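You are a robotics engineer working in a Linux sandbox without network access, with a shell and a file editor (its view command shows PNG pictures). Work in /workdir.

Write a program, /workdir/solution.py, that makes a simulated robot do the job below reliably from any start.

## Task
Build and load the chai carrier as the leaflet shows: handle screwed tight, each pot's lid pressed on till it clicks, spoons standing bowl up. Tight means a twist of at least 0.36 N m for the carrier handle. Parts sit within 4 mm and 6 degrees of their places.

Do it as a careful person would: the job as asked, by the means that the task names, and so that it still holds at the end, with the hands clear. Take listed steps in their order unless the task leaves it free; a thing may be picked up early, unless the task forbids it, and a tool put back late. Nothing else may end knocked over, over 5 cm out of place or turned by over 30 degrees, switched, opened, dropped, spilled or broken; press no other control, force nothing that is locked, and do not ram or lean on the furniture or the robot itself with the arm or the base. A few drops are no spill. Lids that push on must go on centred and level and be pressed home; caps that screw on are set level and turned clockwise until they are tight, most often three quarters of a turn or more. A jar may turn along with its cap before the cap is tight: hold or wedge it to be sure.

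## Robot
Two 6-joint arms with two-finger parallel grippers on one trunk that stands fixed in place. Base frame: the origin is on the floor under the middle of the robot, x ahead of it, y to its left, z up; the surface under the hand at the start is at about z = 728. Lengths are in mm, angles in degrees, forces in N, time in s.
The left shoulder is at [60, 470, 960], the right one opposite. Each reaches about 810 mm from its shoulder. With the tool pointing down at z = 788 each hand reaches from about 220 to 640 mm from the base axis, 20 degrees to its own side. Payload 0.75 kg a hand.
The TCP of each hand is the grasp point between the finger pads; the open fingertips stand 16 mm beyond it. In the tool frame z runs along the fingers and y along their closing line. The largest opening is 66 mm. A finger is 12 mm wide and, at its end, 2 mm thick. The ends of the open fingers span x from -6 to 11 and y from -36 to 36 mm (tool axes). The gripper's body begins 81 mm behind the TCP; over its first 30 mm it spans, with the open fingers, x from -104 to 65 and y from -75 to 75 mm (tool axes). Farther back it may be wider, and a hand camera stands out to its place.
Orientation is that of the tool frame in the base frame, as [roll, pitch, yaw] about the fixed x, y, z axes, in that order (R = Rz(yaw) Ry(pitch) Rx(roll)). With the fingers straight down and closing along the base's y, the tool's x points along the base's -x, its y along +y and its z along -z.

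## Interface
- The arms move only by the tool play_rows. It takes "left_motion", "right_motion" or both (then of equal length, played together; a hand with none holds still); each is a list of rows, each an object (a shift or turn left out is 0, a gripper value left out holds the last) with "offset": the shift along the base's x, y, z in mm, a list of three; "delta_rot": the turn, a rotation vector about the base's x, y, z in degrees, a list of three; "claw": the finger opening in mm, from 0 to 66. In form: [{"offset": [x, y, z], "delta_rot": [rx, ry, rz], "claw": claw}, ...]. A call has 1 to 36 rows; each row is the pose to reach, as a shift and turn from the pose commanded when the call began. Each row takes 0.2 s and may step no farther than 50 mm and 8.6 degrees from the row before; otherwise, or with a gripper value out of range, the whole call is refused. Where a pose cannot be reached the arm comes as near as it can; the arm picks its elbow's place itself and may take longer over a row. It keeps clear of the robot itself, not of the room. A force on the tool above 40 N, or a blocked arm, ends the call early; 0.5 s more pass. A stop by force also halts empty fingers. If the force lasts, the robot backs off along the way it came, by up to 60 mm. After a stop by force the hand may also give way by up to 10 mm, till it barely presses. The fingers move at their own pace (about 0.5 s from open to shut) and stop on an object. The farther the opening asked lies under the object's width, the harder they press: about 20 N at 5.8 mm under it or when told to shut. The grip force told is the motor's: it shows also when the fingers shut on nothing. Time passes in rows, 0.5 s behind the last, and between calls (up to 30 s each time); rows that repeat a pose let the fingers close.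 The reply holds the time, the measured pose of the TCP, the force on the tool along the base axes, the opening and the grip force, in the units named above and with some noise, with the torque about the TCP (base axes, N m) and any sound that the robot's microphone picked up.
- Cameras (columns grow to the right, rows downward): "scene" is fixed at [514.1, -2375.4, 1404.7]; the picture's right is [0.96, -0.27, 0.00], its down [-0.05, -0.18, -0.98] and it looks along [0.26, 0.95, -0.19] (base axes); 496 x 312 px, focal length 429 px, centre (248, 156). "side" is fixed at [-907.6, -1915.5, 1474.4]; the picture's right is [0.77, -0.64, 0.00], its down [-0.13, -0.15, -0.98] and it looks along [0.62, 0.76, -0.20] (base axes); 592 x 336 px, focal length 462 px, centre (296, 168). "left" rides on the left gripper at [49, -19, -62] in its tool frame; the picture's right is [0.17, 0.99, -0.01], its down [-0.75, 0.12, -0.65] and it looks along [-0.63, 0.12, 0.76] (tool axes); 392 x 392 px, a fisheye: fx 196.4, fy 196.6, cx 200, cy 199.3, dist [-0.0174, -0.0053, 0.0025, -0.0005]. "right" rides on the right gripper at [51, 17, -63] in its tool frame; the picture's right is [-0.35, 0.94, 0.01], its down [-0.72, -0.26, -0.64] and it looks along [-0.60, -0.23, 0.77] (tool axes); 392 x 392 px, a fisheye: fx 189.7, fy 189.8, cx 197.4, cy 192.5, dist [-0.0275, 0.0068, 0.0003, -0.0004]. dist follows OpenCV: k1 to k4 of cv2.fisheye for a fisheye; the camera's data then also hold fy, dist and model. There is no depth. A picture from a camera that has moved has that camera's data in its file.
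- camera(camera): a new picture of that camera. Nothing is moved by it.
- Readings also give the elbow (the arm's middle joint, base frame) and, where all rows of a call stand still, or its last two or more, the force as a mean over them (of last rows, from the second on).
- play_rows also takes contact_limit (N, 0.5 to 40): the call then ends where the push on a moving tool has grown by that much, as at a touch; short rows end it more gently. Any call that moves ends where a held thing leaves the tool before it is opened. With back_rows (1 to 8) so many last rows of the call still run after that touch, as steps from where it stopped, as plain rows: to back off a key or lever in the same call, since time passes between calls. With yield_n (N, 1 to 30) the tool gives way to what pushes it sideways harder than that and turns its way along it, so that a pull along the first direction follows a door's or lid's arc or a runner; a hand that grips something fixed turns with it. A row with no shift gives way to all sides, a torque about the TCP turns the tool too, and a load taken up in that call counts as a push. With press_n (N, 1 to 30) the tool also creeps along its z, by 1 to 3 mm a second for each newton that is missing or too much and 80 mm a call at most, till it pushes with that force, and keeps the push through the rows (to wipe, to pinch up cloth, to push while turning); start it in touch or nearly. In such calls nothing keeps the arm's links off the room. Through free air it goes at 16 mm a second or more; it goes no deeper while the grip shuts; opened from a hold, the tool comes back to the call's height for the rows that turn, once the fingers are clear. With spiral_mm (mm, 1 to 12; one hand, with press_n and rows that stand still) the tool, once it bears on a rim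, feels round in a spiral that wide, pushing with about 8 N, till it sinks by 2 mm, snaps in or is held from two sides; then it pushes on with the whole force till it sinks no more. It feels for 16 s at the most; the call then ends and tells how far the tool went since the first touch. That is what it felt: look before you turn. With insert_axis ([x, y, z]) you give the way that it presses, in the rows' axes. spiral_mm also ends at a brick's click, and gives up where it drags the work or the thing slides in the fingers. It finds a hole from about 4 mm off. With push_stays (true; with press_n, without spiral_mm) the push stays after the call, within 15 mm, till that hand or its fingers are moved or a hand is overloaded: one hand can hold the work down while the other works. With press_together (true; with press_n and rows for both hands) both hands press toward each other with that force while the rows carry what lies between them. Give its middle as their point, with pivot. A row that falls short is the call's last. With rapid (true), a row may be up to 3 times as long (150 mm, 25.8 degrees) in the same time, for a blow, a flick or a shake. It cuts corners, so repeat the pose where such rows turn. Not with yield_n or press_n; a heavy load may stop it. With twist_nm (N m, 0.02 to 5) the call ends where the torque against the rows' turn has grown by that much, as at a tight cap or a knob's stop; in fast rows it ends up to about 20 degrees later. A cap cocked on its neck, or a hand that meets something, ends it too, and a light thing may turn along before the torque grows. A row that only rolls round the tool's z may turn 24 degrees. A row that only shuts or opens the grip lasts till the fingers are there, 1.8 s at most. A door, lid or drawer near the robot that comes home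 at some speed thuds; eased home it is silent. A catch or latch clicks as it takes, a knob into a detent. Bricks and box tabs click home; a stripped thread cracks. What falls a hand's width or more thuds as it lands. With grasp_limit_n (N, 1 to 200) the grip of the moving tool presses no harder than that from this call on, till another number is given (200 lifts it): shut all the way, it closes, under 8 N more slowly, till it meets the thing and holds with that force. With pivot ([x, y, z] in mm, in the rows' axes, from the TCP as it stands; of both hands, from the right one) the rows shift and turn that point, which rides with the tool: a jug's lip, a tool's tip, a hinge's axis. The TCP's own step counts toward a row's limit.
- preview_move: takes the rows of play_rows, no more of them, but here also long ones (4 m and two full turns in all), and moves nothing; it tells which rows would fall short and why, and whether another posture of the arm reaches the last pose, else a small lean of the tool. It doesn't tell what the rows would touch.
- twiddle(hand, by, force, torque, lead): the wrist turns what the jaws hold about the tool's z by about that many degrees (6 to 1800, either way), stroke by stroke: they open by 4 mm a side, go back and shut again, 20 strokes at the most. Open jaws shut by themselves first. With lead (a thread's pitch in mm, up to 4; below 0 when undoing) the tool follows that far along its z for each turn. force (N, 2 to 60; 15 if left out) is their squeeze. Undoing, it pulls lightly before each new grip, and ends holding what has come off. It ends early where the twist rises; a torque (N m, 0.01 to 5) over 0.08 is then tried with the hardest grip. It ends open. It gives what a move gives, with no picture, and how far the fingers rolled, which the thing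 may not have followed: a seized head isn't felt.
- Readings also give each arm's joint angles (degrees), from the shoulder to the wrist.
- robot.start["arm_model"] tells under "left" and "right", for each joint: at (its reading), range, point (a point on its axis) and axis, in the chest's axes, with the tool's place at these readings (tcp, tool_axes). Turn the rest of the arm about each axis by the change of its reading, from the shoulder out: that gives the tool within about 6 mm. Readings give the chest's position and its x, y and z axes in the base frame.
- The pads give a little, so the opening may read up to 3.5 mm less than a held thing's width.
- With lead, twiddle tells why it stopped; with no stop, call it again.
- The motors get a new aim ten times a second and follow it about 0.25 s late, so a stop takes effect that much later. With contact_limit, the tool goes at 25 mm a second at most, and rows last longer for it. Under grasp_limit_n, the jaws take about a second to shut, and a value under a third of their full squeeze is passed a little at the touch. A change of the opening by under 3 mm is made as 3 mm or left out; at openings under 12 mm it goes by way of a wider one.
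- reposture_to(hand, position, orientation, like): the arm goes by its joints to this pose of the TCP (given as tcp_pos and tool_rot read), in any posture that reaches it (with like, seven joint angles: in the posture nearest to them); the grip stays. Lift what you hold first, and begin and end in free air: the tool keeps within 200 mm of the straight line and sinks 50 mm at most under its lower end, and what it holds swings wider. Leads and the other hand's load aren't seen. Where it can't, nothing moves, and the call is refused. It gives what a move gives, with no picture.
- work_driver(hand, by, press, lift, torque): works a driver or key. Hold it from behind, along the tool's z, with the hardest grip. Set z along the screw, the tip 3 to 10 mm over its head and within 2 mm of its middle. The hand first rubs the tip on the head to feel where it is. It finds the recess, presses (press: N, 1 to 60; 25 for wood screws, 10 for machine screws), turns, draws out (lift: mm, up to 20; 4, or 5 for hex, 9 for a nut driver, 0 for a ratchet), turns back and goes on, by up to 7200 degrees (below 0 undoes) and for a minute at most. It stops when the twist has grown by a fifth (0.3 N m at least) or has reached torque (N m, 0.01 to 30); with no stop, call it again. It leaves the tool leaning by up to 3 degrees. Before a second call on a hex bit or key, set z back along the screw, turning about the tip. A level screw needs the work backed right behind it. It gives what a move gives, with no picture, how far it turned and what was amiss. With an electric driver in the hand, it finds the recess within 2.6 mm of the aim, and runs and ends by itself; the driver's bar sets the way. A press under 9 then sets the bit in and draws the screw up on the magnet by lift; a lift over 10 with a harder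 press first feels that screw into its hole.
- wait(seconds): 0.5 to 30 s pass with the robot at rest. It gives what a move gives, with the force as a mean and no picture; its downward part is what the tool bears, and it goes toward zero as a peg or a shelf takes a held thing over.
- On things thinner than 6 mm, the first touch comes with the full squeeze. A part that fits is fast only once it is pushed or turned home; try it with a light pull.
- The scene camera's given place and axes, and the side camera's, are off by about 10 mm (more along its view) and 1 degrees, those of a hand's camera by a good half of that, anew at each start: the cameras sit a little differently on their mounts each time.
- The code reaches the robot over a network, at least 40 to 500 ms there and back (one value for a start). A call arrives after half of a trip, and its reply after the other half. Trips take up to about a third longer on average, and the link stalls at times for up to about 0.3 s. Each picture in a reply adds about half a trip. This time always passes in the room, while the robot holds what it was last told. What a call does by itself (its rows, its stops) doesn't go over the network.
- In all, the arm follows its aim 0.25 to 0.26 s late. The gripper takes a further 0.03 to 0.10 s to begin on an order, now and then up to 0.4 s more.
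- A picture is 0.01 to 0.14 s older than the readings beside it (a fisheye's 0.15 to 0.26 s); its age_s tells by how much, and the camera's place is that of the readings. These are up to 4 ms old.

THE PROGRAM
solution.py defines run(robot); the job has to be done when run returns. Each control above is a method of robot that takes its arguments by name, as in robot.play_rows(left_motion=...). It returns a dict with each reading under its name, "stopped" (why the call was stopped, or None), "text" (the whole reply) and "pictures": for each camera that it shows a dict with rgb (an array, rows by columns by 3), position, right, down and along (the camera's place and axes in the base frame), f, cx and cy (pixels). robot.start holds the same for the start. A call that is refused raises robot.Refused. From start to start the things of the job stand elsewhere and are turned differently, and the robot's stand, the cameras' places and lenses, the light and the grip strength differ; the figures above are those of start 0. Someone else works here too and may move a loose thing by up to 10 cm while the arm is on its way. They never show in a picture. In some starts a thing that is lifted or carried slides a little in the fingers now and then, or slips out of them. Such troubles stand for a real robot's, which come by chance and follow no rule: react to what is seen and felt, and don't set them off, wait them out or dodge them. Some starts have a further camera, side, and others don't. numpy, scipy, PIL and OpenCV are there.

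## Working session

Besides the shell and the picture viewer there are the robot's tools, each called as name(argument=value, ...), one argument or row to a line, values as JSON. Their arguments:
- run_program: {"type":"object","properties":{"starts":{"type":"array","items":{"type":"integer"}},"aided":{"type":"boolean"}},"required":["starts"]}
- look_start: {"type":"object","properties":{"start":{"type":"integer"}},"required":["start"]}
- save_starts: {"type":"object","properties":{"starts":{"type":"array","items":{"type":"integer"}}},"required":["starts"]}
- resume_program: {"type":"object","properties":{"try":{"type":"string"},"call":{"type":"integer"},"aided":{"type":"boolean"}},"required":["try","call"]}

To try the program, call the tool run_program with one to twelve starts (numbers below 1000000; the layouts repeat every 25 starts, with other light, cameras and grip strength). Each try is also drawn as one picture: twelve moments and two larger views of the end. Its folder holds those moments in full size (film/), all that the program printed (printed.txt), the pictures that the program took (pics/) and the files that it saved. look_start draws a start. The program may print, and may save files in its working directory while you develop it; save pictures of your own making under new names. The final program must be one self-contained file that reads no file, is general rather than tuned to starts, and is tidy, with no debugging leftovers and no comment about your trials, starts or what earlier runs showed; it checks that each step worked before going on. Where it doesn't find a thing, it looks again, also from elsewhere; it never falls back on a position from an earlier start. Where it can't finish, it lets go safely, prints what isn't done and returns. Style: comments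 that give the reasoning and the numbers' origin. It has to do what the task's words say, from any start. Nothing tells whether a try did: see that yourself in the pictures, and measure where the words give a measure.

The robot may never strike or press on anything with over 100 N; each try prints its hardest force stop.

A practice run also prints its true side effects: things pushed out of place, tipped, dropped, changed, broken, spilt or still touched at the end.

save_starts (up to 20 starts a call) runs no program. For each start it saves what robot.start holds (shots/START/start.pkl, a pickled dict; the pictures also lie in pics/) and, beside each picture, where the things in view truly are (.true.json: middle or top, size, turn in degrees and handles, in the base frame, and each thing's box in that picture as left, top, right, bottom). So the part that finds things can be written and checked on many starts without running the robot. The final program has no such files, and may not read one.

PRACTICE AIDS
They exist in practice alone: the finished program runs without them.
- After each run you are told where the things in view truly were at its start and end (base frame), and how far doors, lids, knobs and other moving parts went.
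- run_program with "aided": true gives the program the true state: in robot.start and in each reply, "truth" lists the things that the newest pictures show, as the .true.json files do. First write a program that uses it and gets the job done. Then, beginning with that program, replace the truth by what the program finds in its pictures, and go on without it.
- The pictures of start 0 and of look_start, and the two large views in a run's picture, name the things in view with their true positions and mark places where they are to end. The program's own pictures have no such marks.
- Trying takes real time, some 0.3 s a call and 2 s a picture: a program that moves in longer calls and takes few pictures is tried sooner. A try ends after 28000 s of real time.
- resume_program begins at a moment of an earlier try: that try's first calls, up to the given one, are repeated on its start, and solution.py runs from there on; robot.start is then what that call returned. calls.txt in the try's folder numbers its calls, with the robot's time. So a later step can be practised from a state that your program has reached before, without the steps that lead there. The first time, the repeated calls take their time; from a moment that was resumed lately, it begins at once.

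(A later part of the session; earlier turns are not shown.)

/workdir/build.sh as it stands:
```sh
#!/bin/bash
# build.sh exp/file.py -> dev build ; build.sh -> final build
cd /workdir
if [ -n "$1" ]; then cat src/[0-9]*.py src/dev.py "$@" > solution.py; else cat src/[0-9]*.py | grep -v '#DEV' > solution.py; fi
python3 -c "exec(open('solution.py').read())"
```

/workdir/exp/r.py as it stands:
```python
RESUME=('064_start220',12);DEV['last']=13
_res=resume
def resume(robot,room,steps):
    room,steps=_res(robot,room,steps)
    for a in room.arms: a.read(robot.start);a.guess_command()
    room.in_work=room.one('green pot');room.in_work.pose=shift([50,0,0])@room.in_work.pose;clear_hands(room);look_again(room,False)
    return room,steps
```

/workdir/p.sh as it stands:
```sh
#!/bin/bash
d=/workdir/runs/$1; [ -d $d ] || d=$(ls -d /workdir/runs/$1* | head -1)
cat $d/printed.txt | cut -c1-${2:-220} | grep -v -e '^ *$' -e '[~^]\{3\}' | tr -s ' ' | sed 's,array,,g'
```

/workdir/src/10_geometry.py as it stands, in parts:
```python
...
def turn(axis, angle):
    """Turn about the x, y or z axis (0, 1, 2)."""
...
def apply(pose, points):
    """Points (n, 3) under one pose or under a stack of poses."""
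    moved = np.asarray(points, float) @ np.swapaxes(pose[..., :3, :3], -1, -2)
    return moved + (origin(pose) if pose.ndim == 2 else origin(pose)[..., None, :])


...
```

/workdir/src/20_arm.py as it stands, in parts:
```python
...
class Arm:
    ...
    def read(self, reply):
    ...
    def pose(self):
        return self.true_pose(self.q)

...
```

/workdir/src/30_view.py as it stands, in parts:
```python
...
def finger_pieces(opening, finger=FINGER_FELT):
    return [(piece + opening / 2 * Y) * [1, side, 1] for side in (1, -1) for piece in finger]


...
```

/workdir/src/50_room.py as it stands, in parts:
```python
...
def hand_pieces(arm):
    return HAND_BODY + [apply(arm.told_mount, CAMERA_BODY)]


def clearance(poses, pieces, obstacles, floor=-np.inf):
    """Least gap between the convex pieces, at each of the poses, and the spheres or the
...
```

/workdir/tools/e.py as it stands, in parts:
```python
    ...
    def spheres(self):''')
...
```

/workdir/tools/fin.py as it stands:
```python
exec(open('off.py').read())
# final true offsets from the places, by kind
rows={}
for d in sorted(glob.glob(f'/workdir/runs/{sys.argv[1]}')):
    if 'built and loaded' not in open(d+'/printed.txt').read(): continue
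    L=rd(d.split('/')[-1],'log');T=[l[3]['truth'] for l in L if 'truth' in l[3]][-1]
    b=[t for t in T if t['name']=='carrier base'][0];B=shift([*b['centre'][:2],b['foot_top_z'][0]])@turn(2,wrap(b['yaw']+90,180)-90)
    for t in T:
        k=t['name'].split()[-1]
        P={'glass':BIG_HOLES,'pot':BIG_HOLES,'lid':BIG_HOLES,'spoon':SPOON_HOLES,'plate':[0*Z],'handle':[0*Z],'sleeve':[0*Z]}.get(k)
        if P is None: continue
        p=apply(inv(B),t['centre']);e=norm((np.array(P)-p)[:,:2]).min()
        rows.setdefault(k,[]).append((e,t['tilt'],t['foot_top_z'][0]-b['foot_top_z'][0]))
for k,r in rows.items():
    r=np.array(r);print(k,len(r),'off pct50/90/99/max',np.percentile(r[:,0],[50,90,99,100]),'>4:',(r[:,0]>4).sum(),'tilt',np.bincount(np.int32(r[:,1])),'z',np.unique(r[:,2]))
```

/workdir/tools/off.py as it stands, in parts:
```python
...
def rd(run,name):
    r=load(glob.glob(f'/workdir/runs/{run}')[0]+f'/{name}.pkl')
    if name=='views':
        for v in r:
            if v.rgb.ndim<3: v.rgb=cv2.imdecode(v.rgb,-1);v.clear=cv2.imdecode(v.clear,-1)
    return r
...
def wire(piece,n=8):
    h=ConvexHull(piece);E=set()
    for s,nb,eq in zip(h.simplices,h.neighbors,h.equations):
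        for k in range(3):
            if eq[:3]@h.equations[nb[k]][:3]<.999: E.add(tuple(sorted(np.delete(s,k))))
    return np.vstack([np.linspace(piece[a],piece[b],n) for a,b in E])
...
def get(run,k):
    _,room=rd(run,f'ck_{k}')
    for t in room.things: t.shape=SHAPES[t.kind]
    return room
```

```bash
cd /workdir && sed -i "s/064_start220/052_start206/; s/room.in_work.pose=shift(\[50,0,0\])@room.in_work.pose/room.in_work.pose=shift([*true('green fennel')[0]['centre'][:2],room.table])@shift([20,20,0])/" exp/r.py && ./build.sh exp/r.py; ./p.sh 064_start215 170 | sed -n '/CHECKPOINT 3/,/CHECKPOINT 4/p' | grep -v -e "carrier 0" | cut -c1-150 | awk '/twist/{n++; if(n%6) next} {print}' | tail -42
```

```text
[217/63] CHECKPOINT 3 clock 444.0
[217/63] PLAN handle right True 3.25 43.15 49.0 [ 0. 9.2 78.7] [395.8 -50.9 769. ]
[223/64] seen handle 1.83 [-1. -1.7 -0. 0.2 -0.4 1.3]
[231/64] at [-1.3 0.6 1.7 0.1 -0.1 -0.1]
[232/64] width 8.9 [-2.2 -0. 2.3 0.2 -0.5 -0.1]
[234/65] hold handle 0.8 86 [-0.7 0.2 -0.1 1.6 -0.4 -0.4] 8.9
[237/66] hold handle 0.94 86 [-0. 0. -0.1 -0.6 0.3 0.2] 8.8
[242/66] over [0.5 1.8 5.1]
[243/66] enter 1.0 [ 0.1 -0.1 -6.7] [4.1 4.3 3.4]
[245/67] down True [ 0.6 -1.1 -1.4] [(([0., 0.]), 47.0, 0)]
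[248/68] INSPECT handle 1.88 1.91 1.0 [ 0.6 0.1 -1.2] 0.23 [(([0., 0.]), 47.0, 0)]
[248/68] PLAN plate left True 0.92 14.0 14.0 [-131.9 -0. 3.7] [395.2 -52. 764.1]
[254/69] seen plate 1.96 [ 0.3 0.5 -0.7 -0. 0. -0. ]
[256/69] at [-0.3 0.8 0.6 0.1 -0.3 -0. ]
[257/69] width 27.0 [1.6 0.4 0.6 0.1 0.3 0.1]
[260/70] bar 1.96 [ 0.5 1. 45. ] -143.16 [([395.0, -50.0, 841.0], -143.0, 0)]
[275/70] stroke 157.78 [ 0.4 -0.8 -2.1] [0.2 0.2 3.9] [-31. 14. -8.] 17.3 32.7 [([395.0, -51.0, 840.0], 74.0, 0)] [([395.0, -51.0, 751.0], -82.0, 0)]
[295/70] stroke 159.99 [-0.3 -2. -6.8] [-2.9 -3.3 0.6] [ -7. 23. -11.] 16.4 32.8 [([395.0, -51.0, 840.0], -107.0, 0)] [([395.0, -51.0, 751.0], -82.0, 
[315/70] stroke 159.75 [-0.4 -1.8 -6.6] [2.9 2.8 3.2] [-31. 16. -7.] 16.4 33.0 [([395.0, -51.0, 839.0], 73.0, 0)] [([395.0, -51.0, 751.0], -82.0, 0)]
[337/70] stroke 159.81 [ 0.3 -1.5 -3.7] [ -9. -12.6 0.8] [ 21. -22. -5.] 16.9 32.4 [([395.0, -51.0, 839.0], -106.0, 0)] [([395.0, -51.0, 751.0], -82.0
[357/70] stroke 159.83 [-0.2 -0.9 -3.4] [ 9.6 10.4 10.4] [-20. 25. -8.] 17.0 33.4 [([395.0, -51.0, 838.0], 74.0, 0)] [([395.0, -51.0, 751.0], -82.0, 0
[377/70] stroke 155.61 [ 0.2 -0.8 -2.6] [-6.2 -6.8 2.2] [ 3. 8. -11.] 17.2 33.0 [([395.0, -51.0, 837.0], -101.0, 0)] [([395.0, -51.0, 751.0], -82.0, 0
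[399/70] stroke 159.75 [ 1.2 -0.9 0.2] [-10.2 -12. -8.5] [ 19. -42. -3.] 18.9 33.4 [([396.0, -50.0, 837.0], 74.0, 0)] [([396.0, -50.0, 752.0], -82.0, 
[421/70] stroke 160.05 [ 0.1 -2.1 -2.1] [ 6.4 8.2 -0.9] [ 22. -19. -8.] 17.4 32.8 [([395.0, -52.0, 836.0], -106.0, 0)] [([395.0, -52.0, 751.0], -82.0,
[424/70] robot says {'stopped': 'stopped in row 8 (left hand): the force on the tool passed its limit at 40 N (the readings are from after the stop); 
Trouble with the handle screwed on tight: the fingers missed the handle's bar.
[430/70] TROUBLE Trouble at screw_on_handle
[440/71] carrier 1.0 274 [-0.2 -0.8 1.2 0. 0.1 0.3]
[440/71] looked again []
[440/71] PLAN plate left True 2.88 14.0 14.0 [-131.9 70. 3.7] [394.4 -51.8 764. ]
[445/72] seen plate 1.8 [ 0.6 0.3 -0.1 -0. 0. -0.1]
[447/72] at [ 0.4 -0. -1.6 -0. -0. 0. ]
[448/72] width 7.3 [ 0.7 0. -1.6 0.1 0.1 0. ]
[451/73] bar 1.89 [-1. 0.8 40.7] 170.83 [([394.0, -49.0, 836.0], -9.0, 0)]
[468/73] twist 33.52 [ 7.8 9.2 11.9] [-14. 32. 35.] 17.1 31.1 [([394.0, -49.0, 836.0], -157.0, 0)] [([394.0, -49.0, 751.0], -82.0, 0)]
[472/73] stroke 38.87 [-1.3 -1.1 -5. ] [3.4 4.4 4.1] [-30. 9. 6.] 16.9 31.1 [([394.0, -49.0, 836.0], -163.0, 0)] [([394.0, -49.0, 751.0], -82.0, 0)]
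[476/73] CHECKPOINT 4 clock 833.6
```

resume_program(
  try="052_start206",
  call=815,
  aided=true,
)

```text
start 206: the program ran to its end; ended at 1542 s after 88 calls; force stops 0; side effects: none; picture: runs/066_start206/film.png
truly, at the start (base frame, mm): carrier base middle [534.0, 23.0, 759.0], turned -91.0 degrees; spacer sleeve middle [570.0, -303.0, 748.0], turned 20.0 degrees; ring plate middle [352.0, -33.0, 749.0], turned 92.0 degrees; cutting glass middle [355.0, 219.0, 774.0], turned 100.0 degrees; cutting glass middle [300.0, 337.0, 774.0], turned 108.0 degrees; cutting glass middle [574.0, -244.0, 774.0], turned 4.0 degrees; cutting glass middle [665.0, -202.0, 774.0], turned -12.0 degrees; cutting glass middle [560.0, 243.0, 774.0], turned -129.0 degrees; cutting glass middle [708.0, 330.0, 774.0], turned 93.0 degrees; white sugar pot middle [383.0, 303.0, 766.0], turned 140.0 degrees; green fennel pot middle [471.0, 231.0, 766.0], turned 98.0 degrees; stirring spoon middle [336.0, -296.0, 797.0], turned -107.0 degrees; stirring spoon middle [342.0, -339.0, 797.0], turned -63.0 degrees; carrier handle middle [458.0, -346.0, 743.0], turned 11.0 degrees; white pot lid middle [747.0, -351.0, 745.0], turned -95.0 degrees; green pot lid middle [389.0, -396.0, 745.0], turned -39.0 degrees
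truly, at the end (base frame, mm): carrier base middle [358.0, -27.0, 759.0], turned -84.0 degrees; ring plate middle [358.0, -27.0, 771.0], turned -84.0 degrees; cutting glass middle [393.0, 28.0, 779.0], turned -51.0 degrees; cutting glass middle [382.0, 105.0, 779.0], turned 88.0 degrees; cutting glass middle [402.0, -72.0, 779.0], turned 32.0 degrees; cutting glass middle [323.0, -81.0, 779.0], turned -23.0 degrees; cutting glass middle [310.0, 19.0, 779.0], turned 177.0 degrees; cutting glass middle [304.0, 97.0, 779.0], turned -10.0 degrees; white sugar pot middle [410.0, -149.0, 771.0], turned 96.0 degrees; green fennel pot middle [332.0, -160.0, 771.0], turned 127.0 degrees; stirring spoon middle [335.0, -296.0, 797.0], turned -107.0 degrees; stirring spoon middle [341.0, -340.0, 797.0], turned -63.0 degrees; carrier handle middle [358.0, -27.0, 844.0], turned 60.0 degrees; white pot lid middle [747.0, -351.0, 745.0], turned -95.0 degrees; green pot lid middle [389.0, -396.0, 745.0], turned -39.0 degrees; spoon block middle [333.0, -289.0, 749.0], turned -82.0 degrees
```

```bash
cd /workdir && ./p.sh 066 130 | grep -v -e "carrier 0" -e "\] at" -e width
```

```text
[812/7] hollow 0.56 0.22
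[812/7] hollow 0.6 0.26
[812/7] hollow 0.5 0.49
[812/7] MOUTH 3 1.79 -0.19 0.05 [-0.6 -0.8 -0. ]
[812/7] looked again []
[812/7] PLAN green pot left False 14.07 20.66 11.65 [-0.6 -1.6 40.7] [308.1 206.4 755.3]
[818/8] seen green pot 2.37 [ 0.6 -1.6 -0.2 -0.1 0. 0.6]
[823/9] hold green pot 0.85 78 [-0.6 0.3 1.2 0. -0. -0. ] 47.0
[826/10] hold green pot 0.83 78 [ 0. 0.2 -0.1 -0. -0. 0. ] 47.0
[828/10] put [ 1.2 -0.2 -0.7]
[831/11] seen green pot 2.48 [ 1.6 -1.1 0.3 0.2 -0.3 0.2]
[831/11] PLAN green pot left False 5.57 40.66 49.0 [ 0.1 0.1 63.2] [531.4 -55.2 730.3]
[834/12] seen green pot 2.09 [ 0.8 -0.1 -0.4 -0.3 0.4 0.6]
[840/13] hold green pot 0.97 61 [-0.3 -0.2 -0.1 0. 0. -0. ] 47.6
[844/14] hold green pot 0.91 98 [ 0.5 0.1 -0.3 0. -1.9 -0. ] 47.6
[845/14] put [ 0.3 -0.6 0.8]
[848/15] seen green pot 2.23 [ 0.3 -3. -1.8 -0. -0. 0. ]
[848/15] PLAN green pot right True 0.97 21.0 21.0 [-1.6 0. 62.8] [ 331.5 -154.7 735.4]
[854/16] seen green pot 2.17 [-0.5 4.3 0.5 0. 0. -0. ]
[860/17] hold green pot 0.86 91 [-0.8 -0.1 -1.2 0. -0. -0. ] 47.9
[863/18] hold green pot 0.9 91 [-0.7 0.5 0.5 0.1 1.6 -0.1] 47.9
[866/18] over [ 0. -0.4 2.5]
[867/18] enter 1.0 [ 1. 2.1 -3.1] [ 3.7 2.3 10.3]
[868/18] enter 1.8 [-1. -0.9 -7.1] [10.2 8.3 -5.6]
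[872/18] down True [ 0.1 -0.2 0.2] [(([129.6, -39.8]), 5.0, 0)]
[875/19] INSPECT green pot 2.02 1.86 0.71 [ 0.3 -1.1 -1.3] 2.85 [(([129.6, -39.8]), 5.0, 0)]
[875/19] CHECKPOINT 13 clock 1541.4
real 191 MB 257 cpu 47
```

```bash
cd /workdir/tools && cat > x.py <<'E'
exec(open('off.py').read())
np.set_printoptions(precision=0)
room=get('064_start215',4);l,r_=room.arms
for c,n,kw,r in rd('064_start215','log'):
    if 'left_tcp_pos' not in r: continue
    if c in (275,278,400,401,402,403,421,422,423,424,425,426):
        l.read(r);r_.read(r);H=np.vstack([wire(apply(l.pose,p)) for p in hand_pieces(l)+finger_pieces(l.width)])
        g=clearance(r_.pose@turn(2,np.arange(-180,1,10)),hand_pieces(r_),spheres(H,0))
        print(c,n[:4],np.array(r['left_wrist_force']),np.array(r['right_wrist_force']),np.array(r['left_tcp_pos']),np.array(r['right_tcp_pos']),round(r_.q[5]),g.min().round())
        if r['stopped']: print(r['stopped'])
E
python3 x.py; cd ..; for s in 217 219; do ./p.sh 064_start$s 170 | grep -B4 -A12 "Trouble with the near" | grep -v "carrier 0"; done;  ./p.sh 064_start216 170 | grep -B14 -A6 "Trouble with the handle"
```

```text
275 play [-8. 10.  4.] [0. 0. 4.] [376.  82. 764.] [395. -49. 900.] 158 30.0
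278 play [-9. 10.  3.] [ 9. 12. -1.] [376.  82. 764.] [394. -46. 937.] 9 30.0
400 play [-6.  7.  2.] [ 3.  4. -5.] [377.  82. 764.] [397. -48. 900.] 159 30.0
401 play [-7.  7.  2.] [-2. -2. -8.] [377.  82. 764.] [396. -48. 929.] 160 30.0
402 play [-5.  6.  3.] [-6. -6. -6.] [377.  82. 764.] [396. -47. 937.] 19 30.0
403 play [-6.  7.  2.] [ 8.  9. -1.] [377.  82. 764.] [397. -47. 936.] -20 30.0
421 play [-6.  6.  2.] [ 6.  8. -1.] [377.  81. 764.] [395. -50. 895.] 160 30.0
422 play [-6.  7.  2.] [ 6.  9. -4.] [377.  81. 764.] [395. -50. 896.] 160 30.0
423 play [-4.  4. -1.] [-1. -1. -7.] [377.  83. 761.] [393. -46. 932.] 160 30.0
424 play [ 1. -1. -1.] [-5. -8. -2.] [376.  83. 759.] [392. -46. 934.] 128 30.0
stopped in row 8 (left hand): the force on the tool passed its limit at 40 N (the readings are from after the stop); the commanded pose is now the measured one
425 repo [ 1. -1. -0.] [-0. -0. -1.] [376.  83. 759.] [393. -45. 934.] 128 30.0
426 play [ 2. -3. -0.] [ 7. 10. 21.] [376.  83. 758.] [394. -46. 919.] 30 30.0
[779/129] spoon shows 1.16
[779/129] CHECKPOINT 16 clock 1280.7
[779/129] PLAN spoon right True 0.84 15.22 15.0 [-0.2 0. 87.3] [321.4 17.7 731.5]
[783/130] seen spoon 0.48 [ 0.6 1.4 0. -1.8 0.7 4.7]
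Trouble with the near spoon in its hole: the spoon is not where it should be.
[783/130] TROUBLE Trouble at insert>fetch>pick>grasp>look_closely
[795/134] looked again []
[795/134] PLAN spoon right True 1.19 14.17 15.0 [-0.2 0. 87.3] [320.3 18.6 731.3]
[798/135] seen spoon 1.52 [-0.3 0.2 -0. -0.1 -0.5 -3.6]
[800/135] at [-1.1 -0.3 -1. -0.2 -0.1 -0. ]
[801/135] width 4.2 [-2.3 0.2 -0.8 -0.2 -0.1 -0. ]
[803/136] hold spoon 0.96 68 [-0.2 0.2 -0.1 0.1 -1. -1.3] 4.4
[806/137] hold spoon 0.69 68 [ 0. -0. 0.1 0. -0.1 0.6] 4.4
[811/137] over [-0.5 -0.5 3.3]
[812/137] enter None [ 0.1 0. -6.5] [1.5 2.7 4.4]
[725/122] spoon shows 0.93
[725/122] CHECKPOINT 16 clock 1272.5
[725/122] PLAN spoon right True 1.98 29.15 30.0 [-2.8 0. 86.9] [304.6 132. 737.1]
[728/123] seen spoon 0.9 [ 0. -0.5 -0. 0.9 -0. 1.6]
Trouble with the near spoon in its hole: the spoon is not where it should be.
[728/123] TROUBLE Trouble at insert>fetch>pick>grasp>look_closely
[742/127] looked again []
[742/127] PLAN spoon right True 2.45 28.69 30.0 [-2.8 0. 86.9] [305. 132.4 736.9]
[745/128] seen spoon 1.27 [-0.2 -0.1 0. 0.2 -0.2 -1.8]
[748/128] at [ 0.6 0.1 -0.2 0.2 0.4 -0. ]
[749/128] width 4.6 [ 0.1 -0.2 0.1 0.1 0.4 0. ]
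[751/129] hold spoon 0.93 80 [-0.1 0.4 0.2 0. -0.5 1. ] 4.6
[754/130] hold spoon 0.79 82 [-0.2 -0.1 -0.3 0. -0.1 1. ] 4.6
[759/130] over [-0.1 -0.7 2.6]
[760/130] enter None [ 0.1 -0.2 -5.9] [0.6 2.5 4.1]
[225/70] carrier 0.83 320 [-0. 3.5 1.5 0. 0. 0.8]
[229/71] hold rest 0.85 44 [ 0.7 -0.1 -0.3 -0.3 -1.8 -0.4] 10.9
[231/71] put [-0. 0.7 -0.2]
[234/72] seen rest 2.02 [-0.8 1. -0.2 -0. -0. -0.1]
[234/72] CHECKPOINT 3 clock 504.8
[234/72] PLAN handle right True 8.02 15.28 76.0 [ 0. 10.3 105. ] [362.8 101.4 779.5]
[238/73] seen handle 1.5 [ 1. 0.3 1.8 -1.4 -1.1 -0.3]
[242/73] at [-0.1 0.4 -0. -0.1 -0.2 -0.1]
[243/73] width 9.0 [-0.9 -0.1 0.5 -0.3 -0.1 0.1]
[245/74] hold handle 0.98 65 [-0.5 -0.1 -0. 1.3 1.3 -0.4] 9.0
[248/75] hold handle 0.98 57 [-3.8 -0.1 0.7 0.5 7.9 1.5] 9.0
[248/75] carrier 0.8 28 [-3.6 -2. 0.2 -0. 0. -0.5]
[250/76] hold handle 0.96 57 [-0.3 0.2 0.1 0.4 -1.1 -0.2] 9.0
[250/76] carrier 0.65 27 [-2.8 -2.2 0.2 -0. 0. -0.3]
Trouble with the handle screwed on tight: the carrier is not where it was.
[250/76] TROUBLE Trouble at screw_on_handle>insert>hover
[253/77] hold handle 0.98 52 [-2.3 0.6 0.5 1.6 0.5 -1.8] 9.0
[255/77] put [2.4 0.3 2.3]
[258/78] seen handle 1.81 [-1.3 -0.5 -0.8 0.1 0.8 3.6]
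[262/79] carrier 0.92 328 [-0.2 -0.5 1.8 0.1 0.1 0.2]
[269/82] looked again [('glass', ([ 513.6, -173.4, 773.6]), 10), ('green lid', ([ 683.4, -213.2, 745.9]), 11)]
```

```bash
cd /workdir && ls && wc -l src/* && cat build.sh && cat exp/full.py && ls runs | tail -20
```

```text
build.sh
exp
p.sh
pics
q.sh
runs
shots
solution.py
src
src_bak_052
src_bak_060
start0
t.sh
tools
view
   142 src/10_geometry.py
   219 src/20_arm.py
   240 src/30_view.py
   187 src/35_shapes.py
   156 src/40_calib.py
   207 src/45_find.py
   232 src/50_room.py
   183 src/55_survey.py
   180 src/60_plan.py
   374 src/70_skills.py
   454 src/80_job.py
    78 src/90_run.py
    89 src/dev.py
  2741 total
#!/bin/bash
# build.sh exp/file.py -> dev build ; build.sh -> final build
cd /workdir
if [ -n "$1" ]; then cat src/[0-9]*.py src/dev.py "$@" > solution.py; else cat src/[0-9]*.py | grep -v '#DEV' > solution.py; fi
python3 -c "exec(open('solution.py').read())"
059_start377
059_start402
060_start198
061_start198
062_start198
063_start198
064_start212
064_start213
064_start214
064_start215
064_start216
064_start217
064_start218
064_start219
064_start220
064_start221
064_start893
064_start914
065_start220
066_start206
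```

```bash
cd /workdir/tools && python3 fin.py '064*'; cd .. ; grep -e BOWL -e "leans" runs/064*/printed.txt | head -60
```

```text
plate 9 off pct50/90/99/max [1.   1.41 1.41 1.41] >4: 0 tilt [9] z [38. 39.]
glass 54 off pct50/90/99/max [1.9  3.05 3.52 3.62] >4: 0 tilt [54] z [5.]
pot 18 off pct50/90/99/max [1.32 2.62 3.11 3.16] >4: 0 tilt [18] z [5.]
spoon 17 off pct50/90/99/max [2.65 3.61 3.65 3.65] >4: 0 tilt [2 0 7 5 3] z [4. 5.]
handle 9 off pct50/90/99/max [0. 0. 0. 0.] >4: 0 tilt [9] z [41. 42.]
lid 18 off pct50/90/99/max [1.32 2.62 3.11 3.16] >4: 0 tilt [18] z [66. 67.]
sleeve 8 off pct50/90/99/max [0.5 1.  1.  1. ] >4: 0 tilt [8] z [4. 5.]
runs/064_start212/printed.txt:[849/147] BOWL 3 3 1.4 [-3.7  4.9] [(array([-2.6, 61.6]), 4.0, 3)]
runs/064_start212/printed.txt:[865/151] BOWL 3 3 1.47 [ 0.8 -3.8] [(array([ 1. , 57.2]), 4.0, 2)]
runs/064_start212/printed.txt:[873/154] BOWL 3 3 1.24 [-1.2  3.1] [(array([  0.2, -55.3]), 4.0, 2)]
runs/064_start213/printed.txt:[882/145] BOWL 3 3 1.45 [ 5.8 -5.2] [(array([ 4. , 56.1]), 5.0, 4)]
runs/064_start213/printed.txt:[900/149] BOWL 3 3 1.33 [ 4.  -4.8] [(array([-2., 60.]), 5.0, 4)]
runs/064_start213/printed.txt:[918/153] BOWL 3 3 1.26 [-3.   4.7] [(array([-3., 60.]), 5.0, 4)]
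runs/064_start213/printed.txt:A spoon leans in its hole, with its bowl 6 mm aside.
runs/064_start213/printed.txt:[924/156] BOWL 3 3 1.35 [6.8 5.5] [(array([  3., -54.]), 4.0, 6)]
runs/064_start213/printed.txt:[940/160] BOWL 3 3 1.43 [-0.7 -0.7] [(array([ -1., -58.]), 5.0, 0)]
runs/064_start215/printed.txt:[931/149] BOWL 3 3 1.05 [-3. -5.] [(array([-2.3, 54.5]), 5.0, 4)]
runs/064_start215/printed.txt:[949/153] BOWL 3 3 1.17 [ 5.6 -1.6] [(array([ 3.2, 59. ]), 5.0, 3)]
runs/064_start215/printed.txt:[968/157] BOWL 3 3 1.33 [-0.3  1.2] [(array([ 0.2, 59.3]), 5.0, 1)]
runs/064_start215/printed.txt:[974/160] BOWL 3 3 1.48 [5.3 3.1] [(array([  4.1, -56.7]), 5.0, 4)]
runs/064_start215/printed.txt:[993/164] BOWL 3 3 1.43 [-3.3 -2.5] [(array([ -0.3, -60.3]), 5.0, 2)]
runs/064_start216/printed.txt:[874/155] BOWL 3 3 1.03 [ 4.  -4.4] [(array([ 1.9, 56.1]), 5.0, 4)]
runs/064_start216/printed.txt:[890/159] BOWL 3 3 1.2 [-3.2  0.7] [(array([-1.7, 60.5]), 5.0, 2)]
runs/064_start216/printed.txt:[896/162] BOWL 3 3 1.65 [4.9 3.3] [(array([  2.1, -56.5]), 5.0, 4)]
runs/064_start216/printed.txt:[914/166] BOWL 3 3 1.5 [-0.5 -5.3] [(array([ -1.4, -61.2]), 5.0, 3)]
runs/064_start217/printed.txt:[886/149] BOWL 3 3 1.27 [1.7 0. ] [(array([ 1.8, 61.2]), 4.0, 4)]
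runs/064_start217/printed.txt:[892/152] BOWL 3 3 1.4 [ 3.7 -6. ] [(array([  5.1, -59.8]), 4.0, 5)]
runs/064_start217/printed.txt:[908/156] BOWL 3 3 1.41 [-2.6  3.8] [(array([  0.9, -55. ]), 4.0, 3)]
runs/064_start218/printed.txt:[916/152] BOWL 3 3 1.34 [-7.4 -5.5] [(array([-3.2, 54.4]), 4.0, 6)]
runs/064_start218/printed.txt:[936/156] BOWL 3 3 1.26 [1.3 2.5] [(array([ 1.1, 59.1]), 5.0, 3)]
runs/064_start218/printed.txt:[942/159] BOWL 3 3 1.47 [ 0.1 -5.8] [(array([ -0.3, -61.1]), 4.0, 4)]
runs/064_start218/printed.txt:[957/163] BOWL 3 3 1.5 [2.3 2.8] [(array([  1.1, -56.2]), 5.0, 2)]
runs/064_start219/printed.txt:[849/143] BOWL 3 3 1.25 [-7.   0.6] [(array([-3., 60.]), 5.0, 5)]
runs/064_start219/printed.txt:[868/147] BOWL 3 3 1.33 [-5.2  1.7] [(array([-3., 60.]), 5.0, 4)]
runs/064_start219/printed.txt:[874/150] BOWL 3 3 1.51 [-6.2 -5.4] [(array([ -5., -61.]), 5.0, 5)]
runs/064_start219/printed.txt:[889/154] BOWL 3 3 1.53 [-0.7 -5.9] [(array([ -2., -61.]), 5.0, 3)]
runs/064_start219/printed.txt:[904/158] BOWL 3 3 1.54 [-4.6 -5.6] [(array([ -4., -61.]), 4.0, 5)]
runs/064_start219/printed.txt:[919/162] BOWL 3 3 1.58 [1.1 1.1] [(array([ -1., -58.]), 5.0, 0)]
runs/064_start893/printed.txt:[886/152] BOWL 3 3 1.47 [ 1.5 -4.1] [(array([ 1.7, 55.2]), 5.0, 3)]
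runs/064_start893/printed.txt:[892/155] BOWL 3 3 1.67 [-6.3 -5.1] [(array([ -3.5, -61. ]), 5.0, 4)]
runs/064_start893/printed.txt:[909/159] BOWL 3 3 1.6 [-6.  -0.4] [(array([ -4.1, -57.9]), 5.0, 4)]
runs/064_start893/printed.txt:[926/163] BOWL 3 3 1.42 [ 3.5 -3.6] [(array([  0.8, -59.5]), 5.0, 3)]
runs/064_start914/printed.txt:[899/148] BOWL 3 3 1.1 [1.1 3.4] []
runs/064_start914/printed.txt:[905/151] BOWL 3 3 1.63 [1.  3.4] [(array([  2.3, -56.8]), 5.0, 2)]
```

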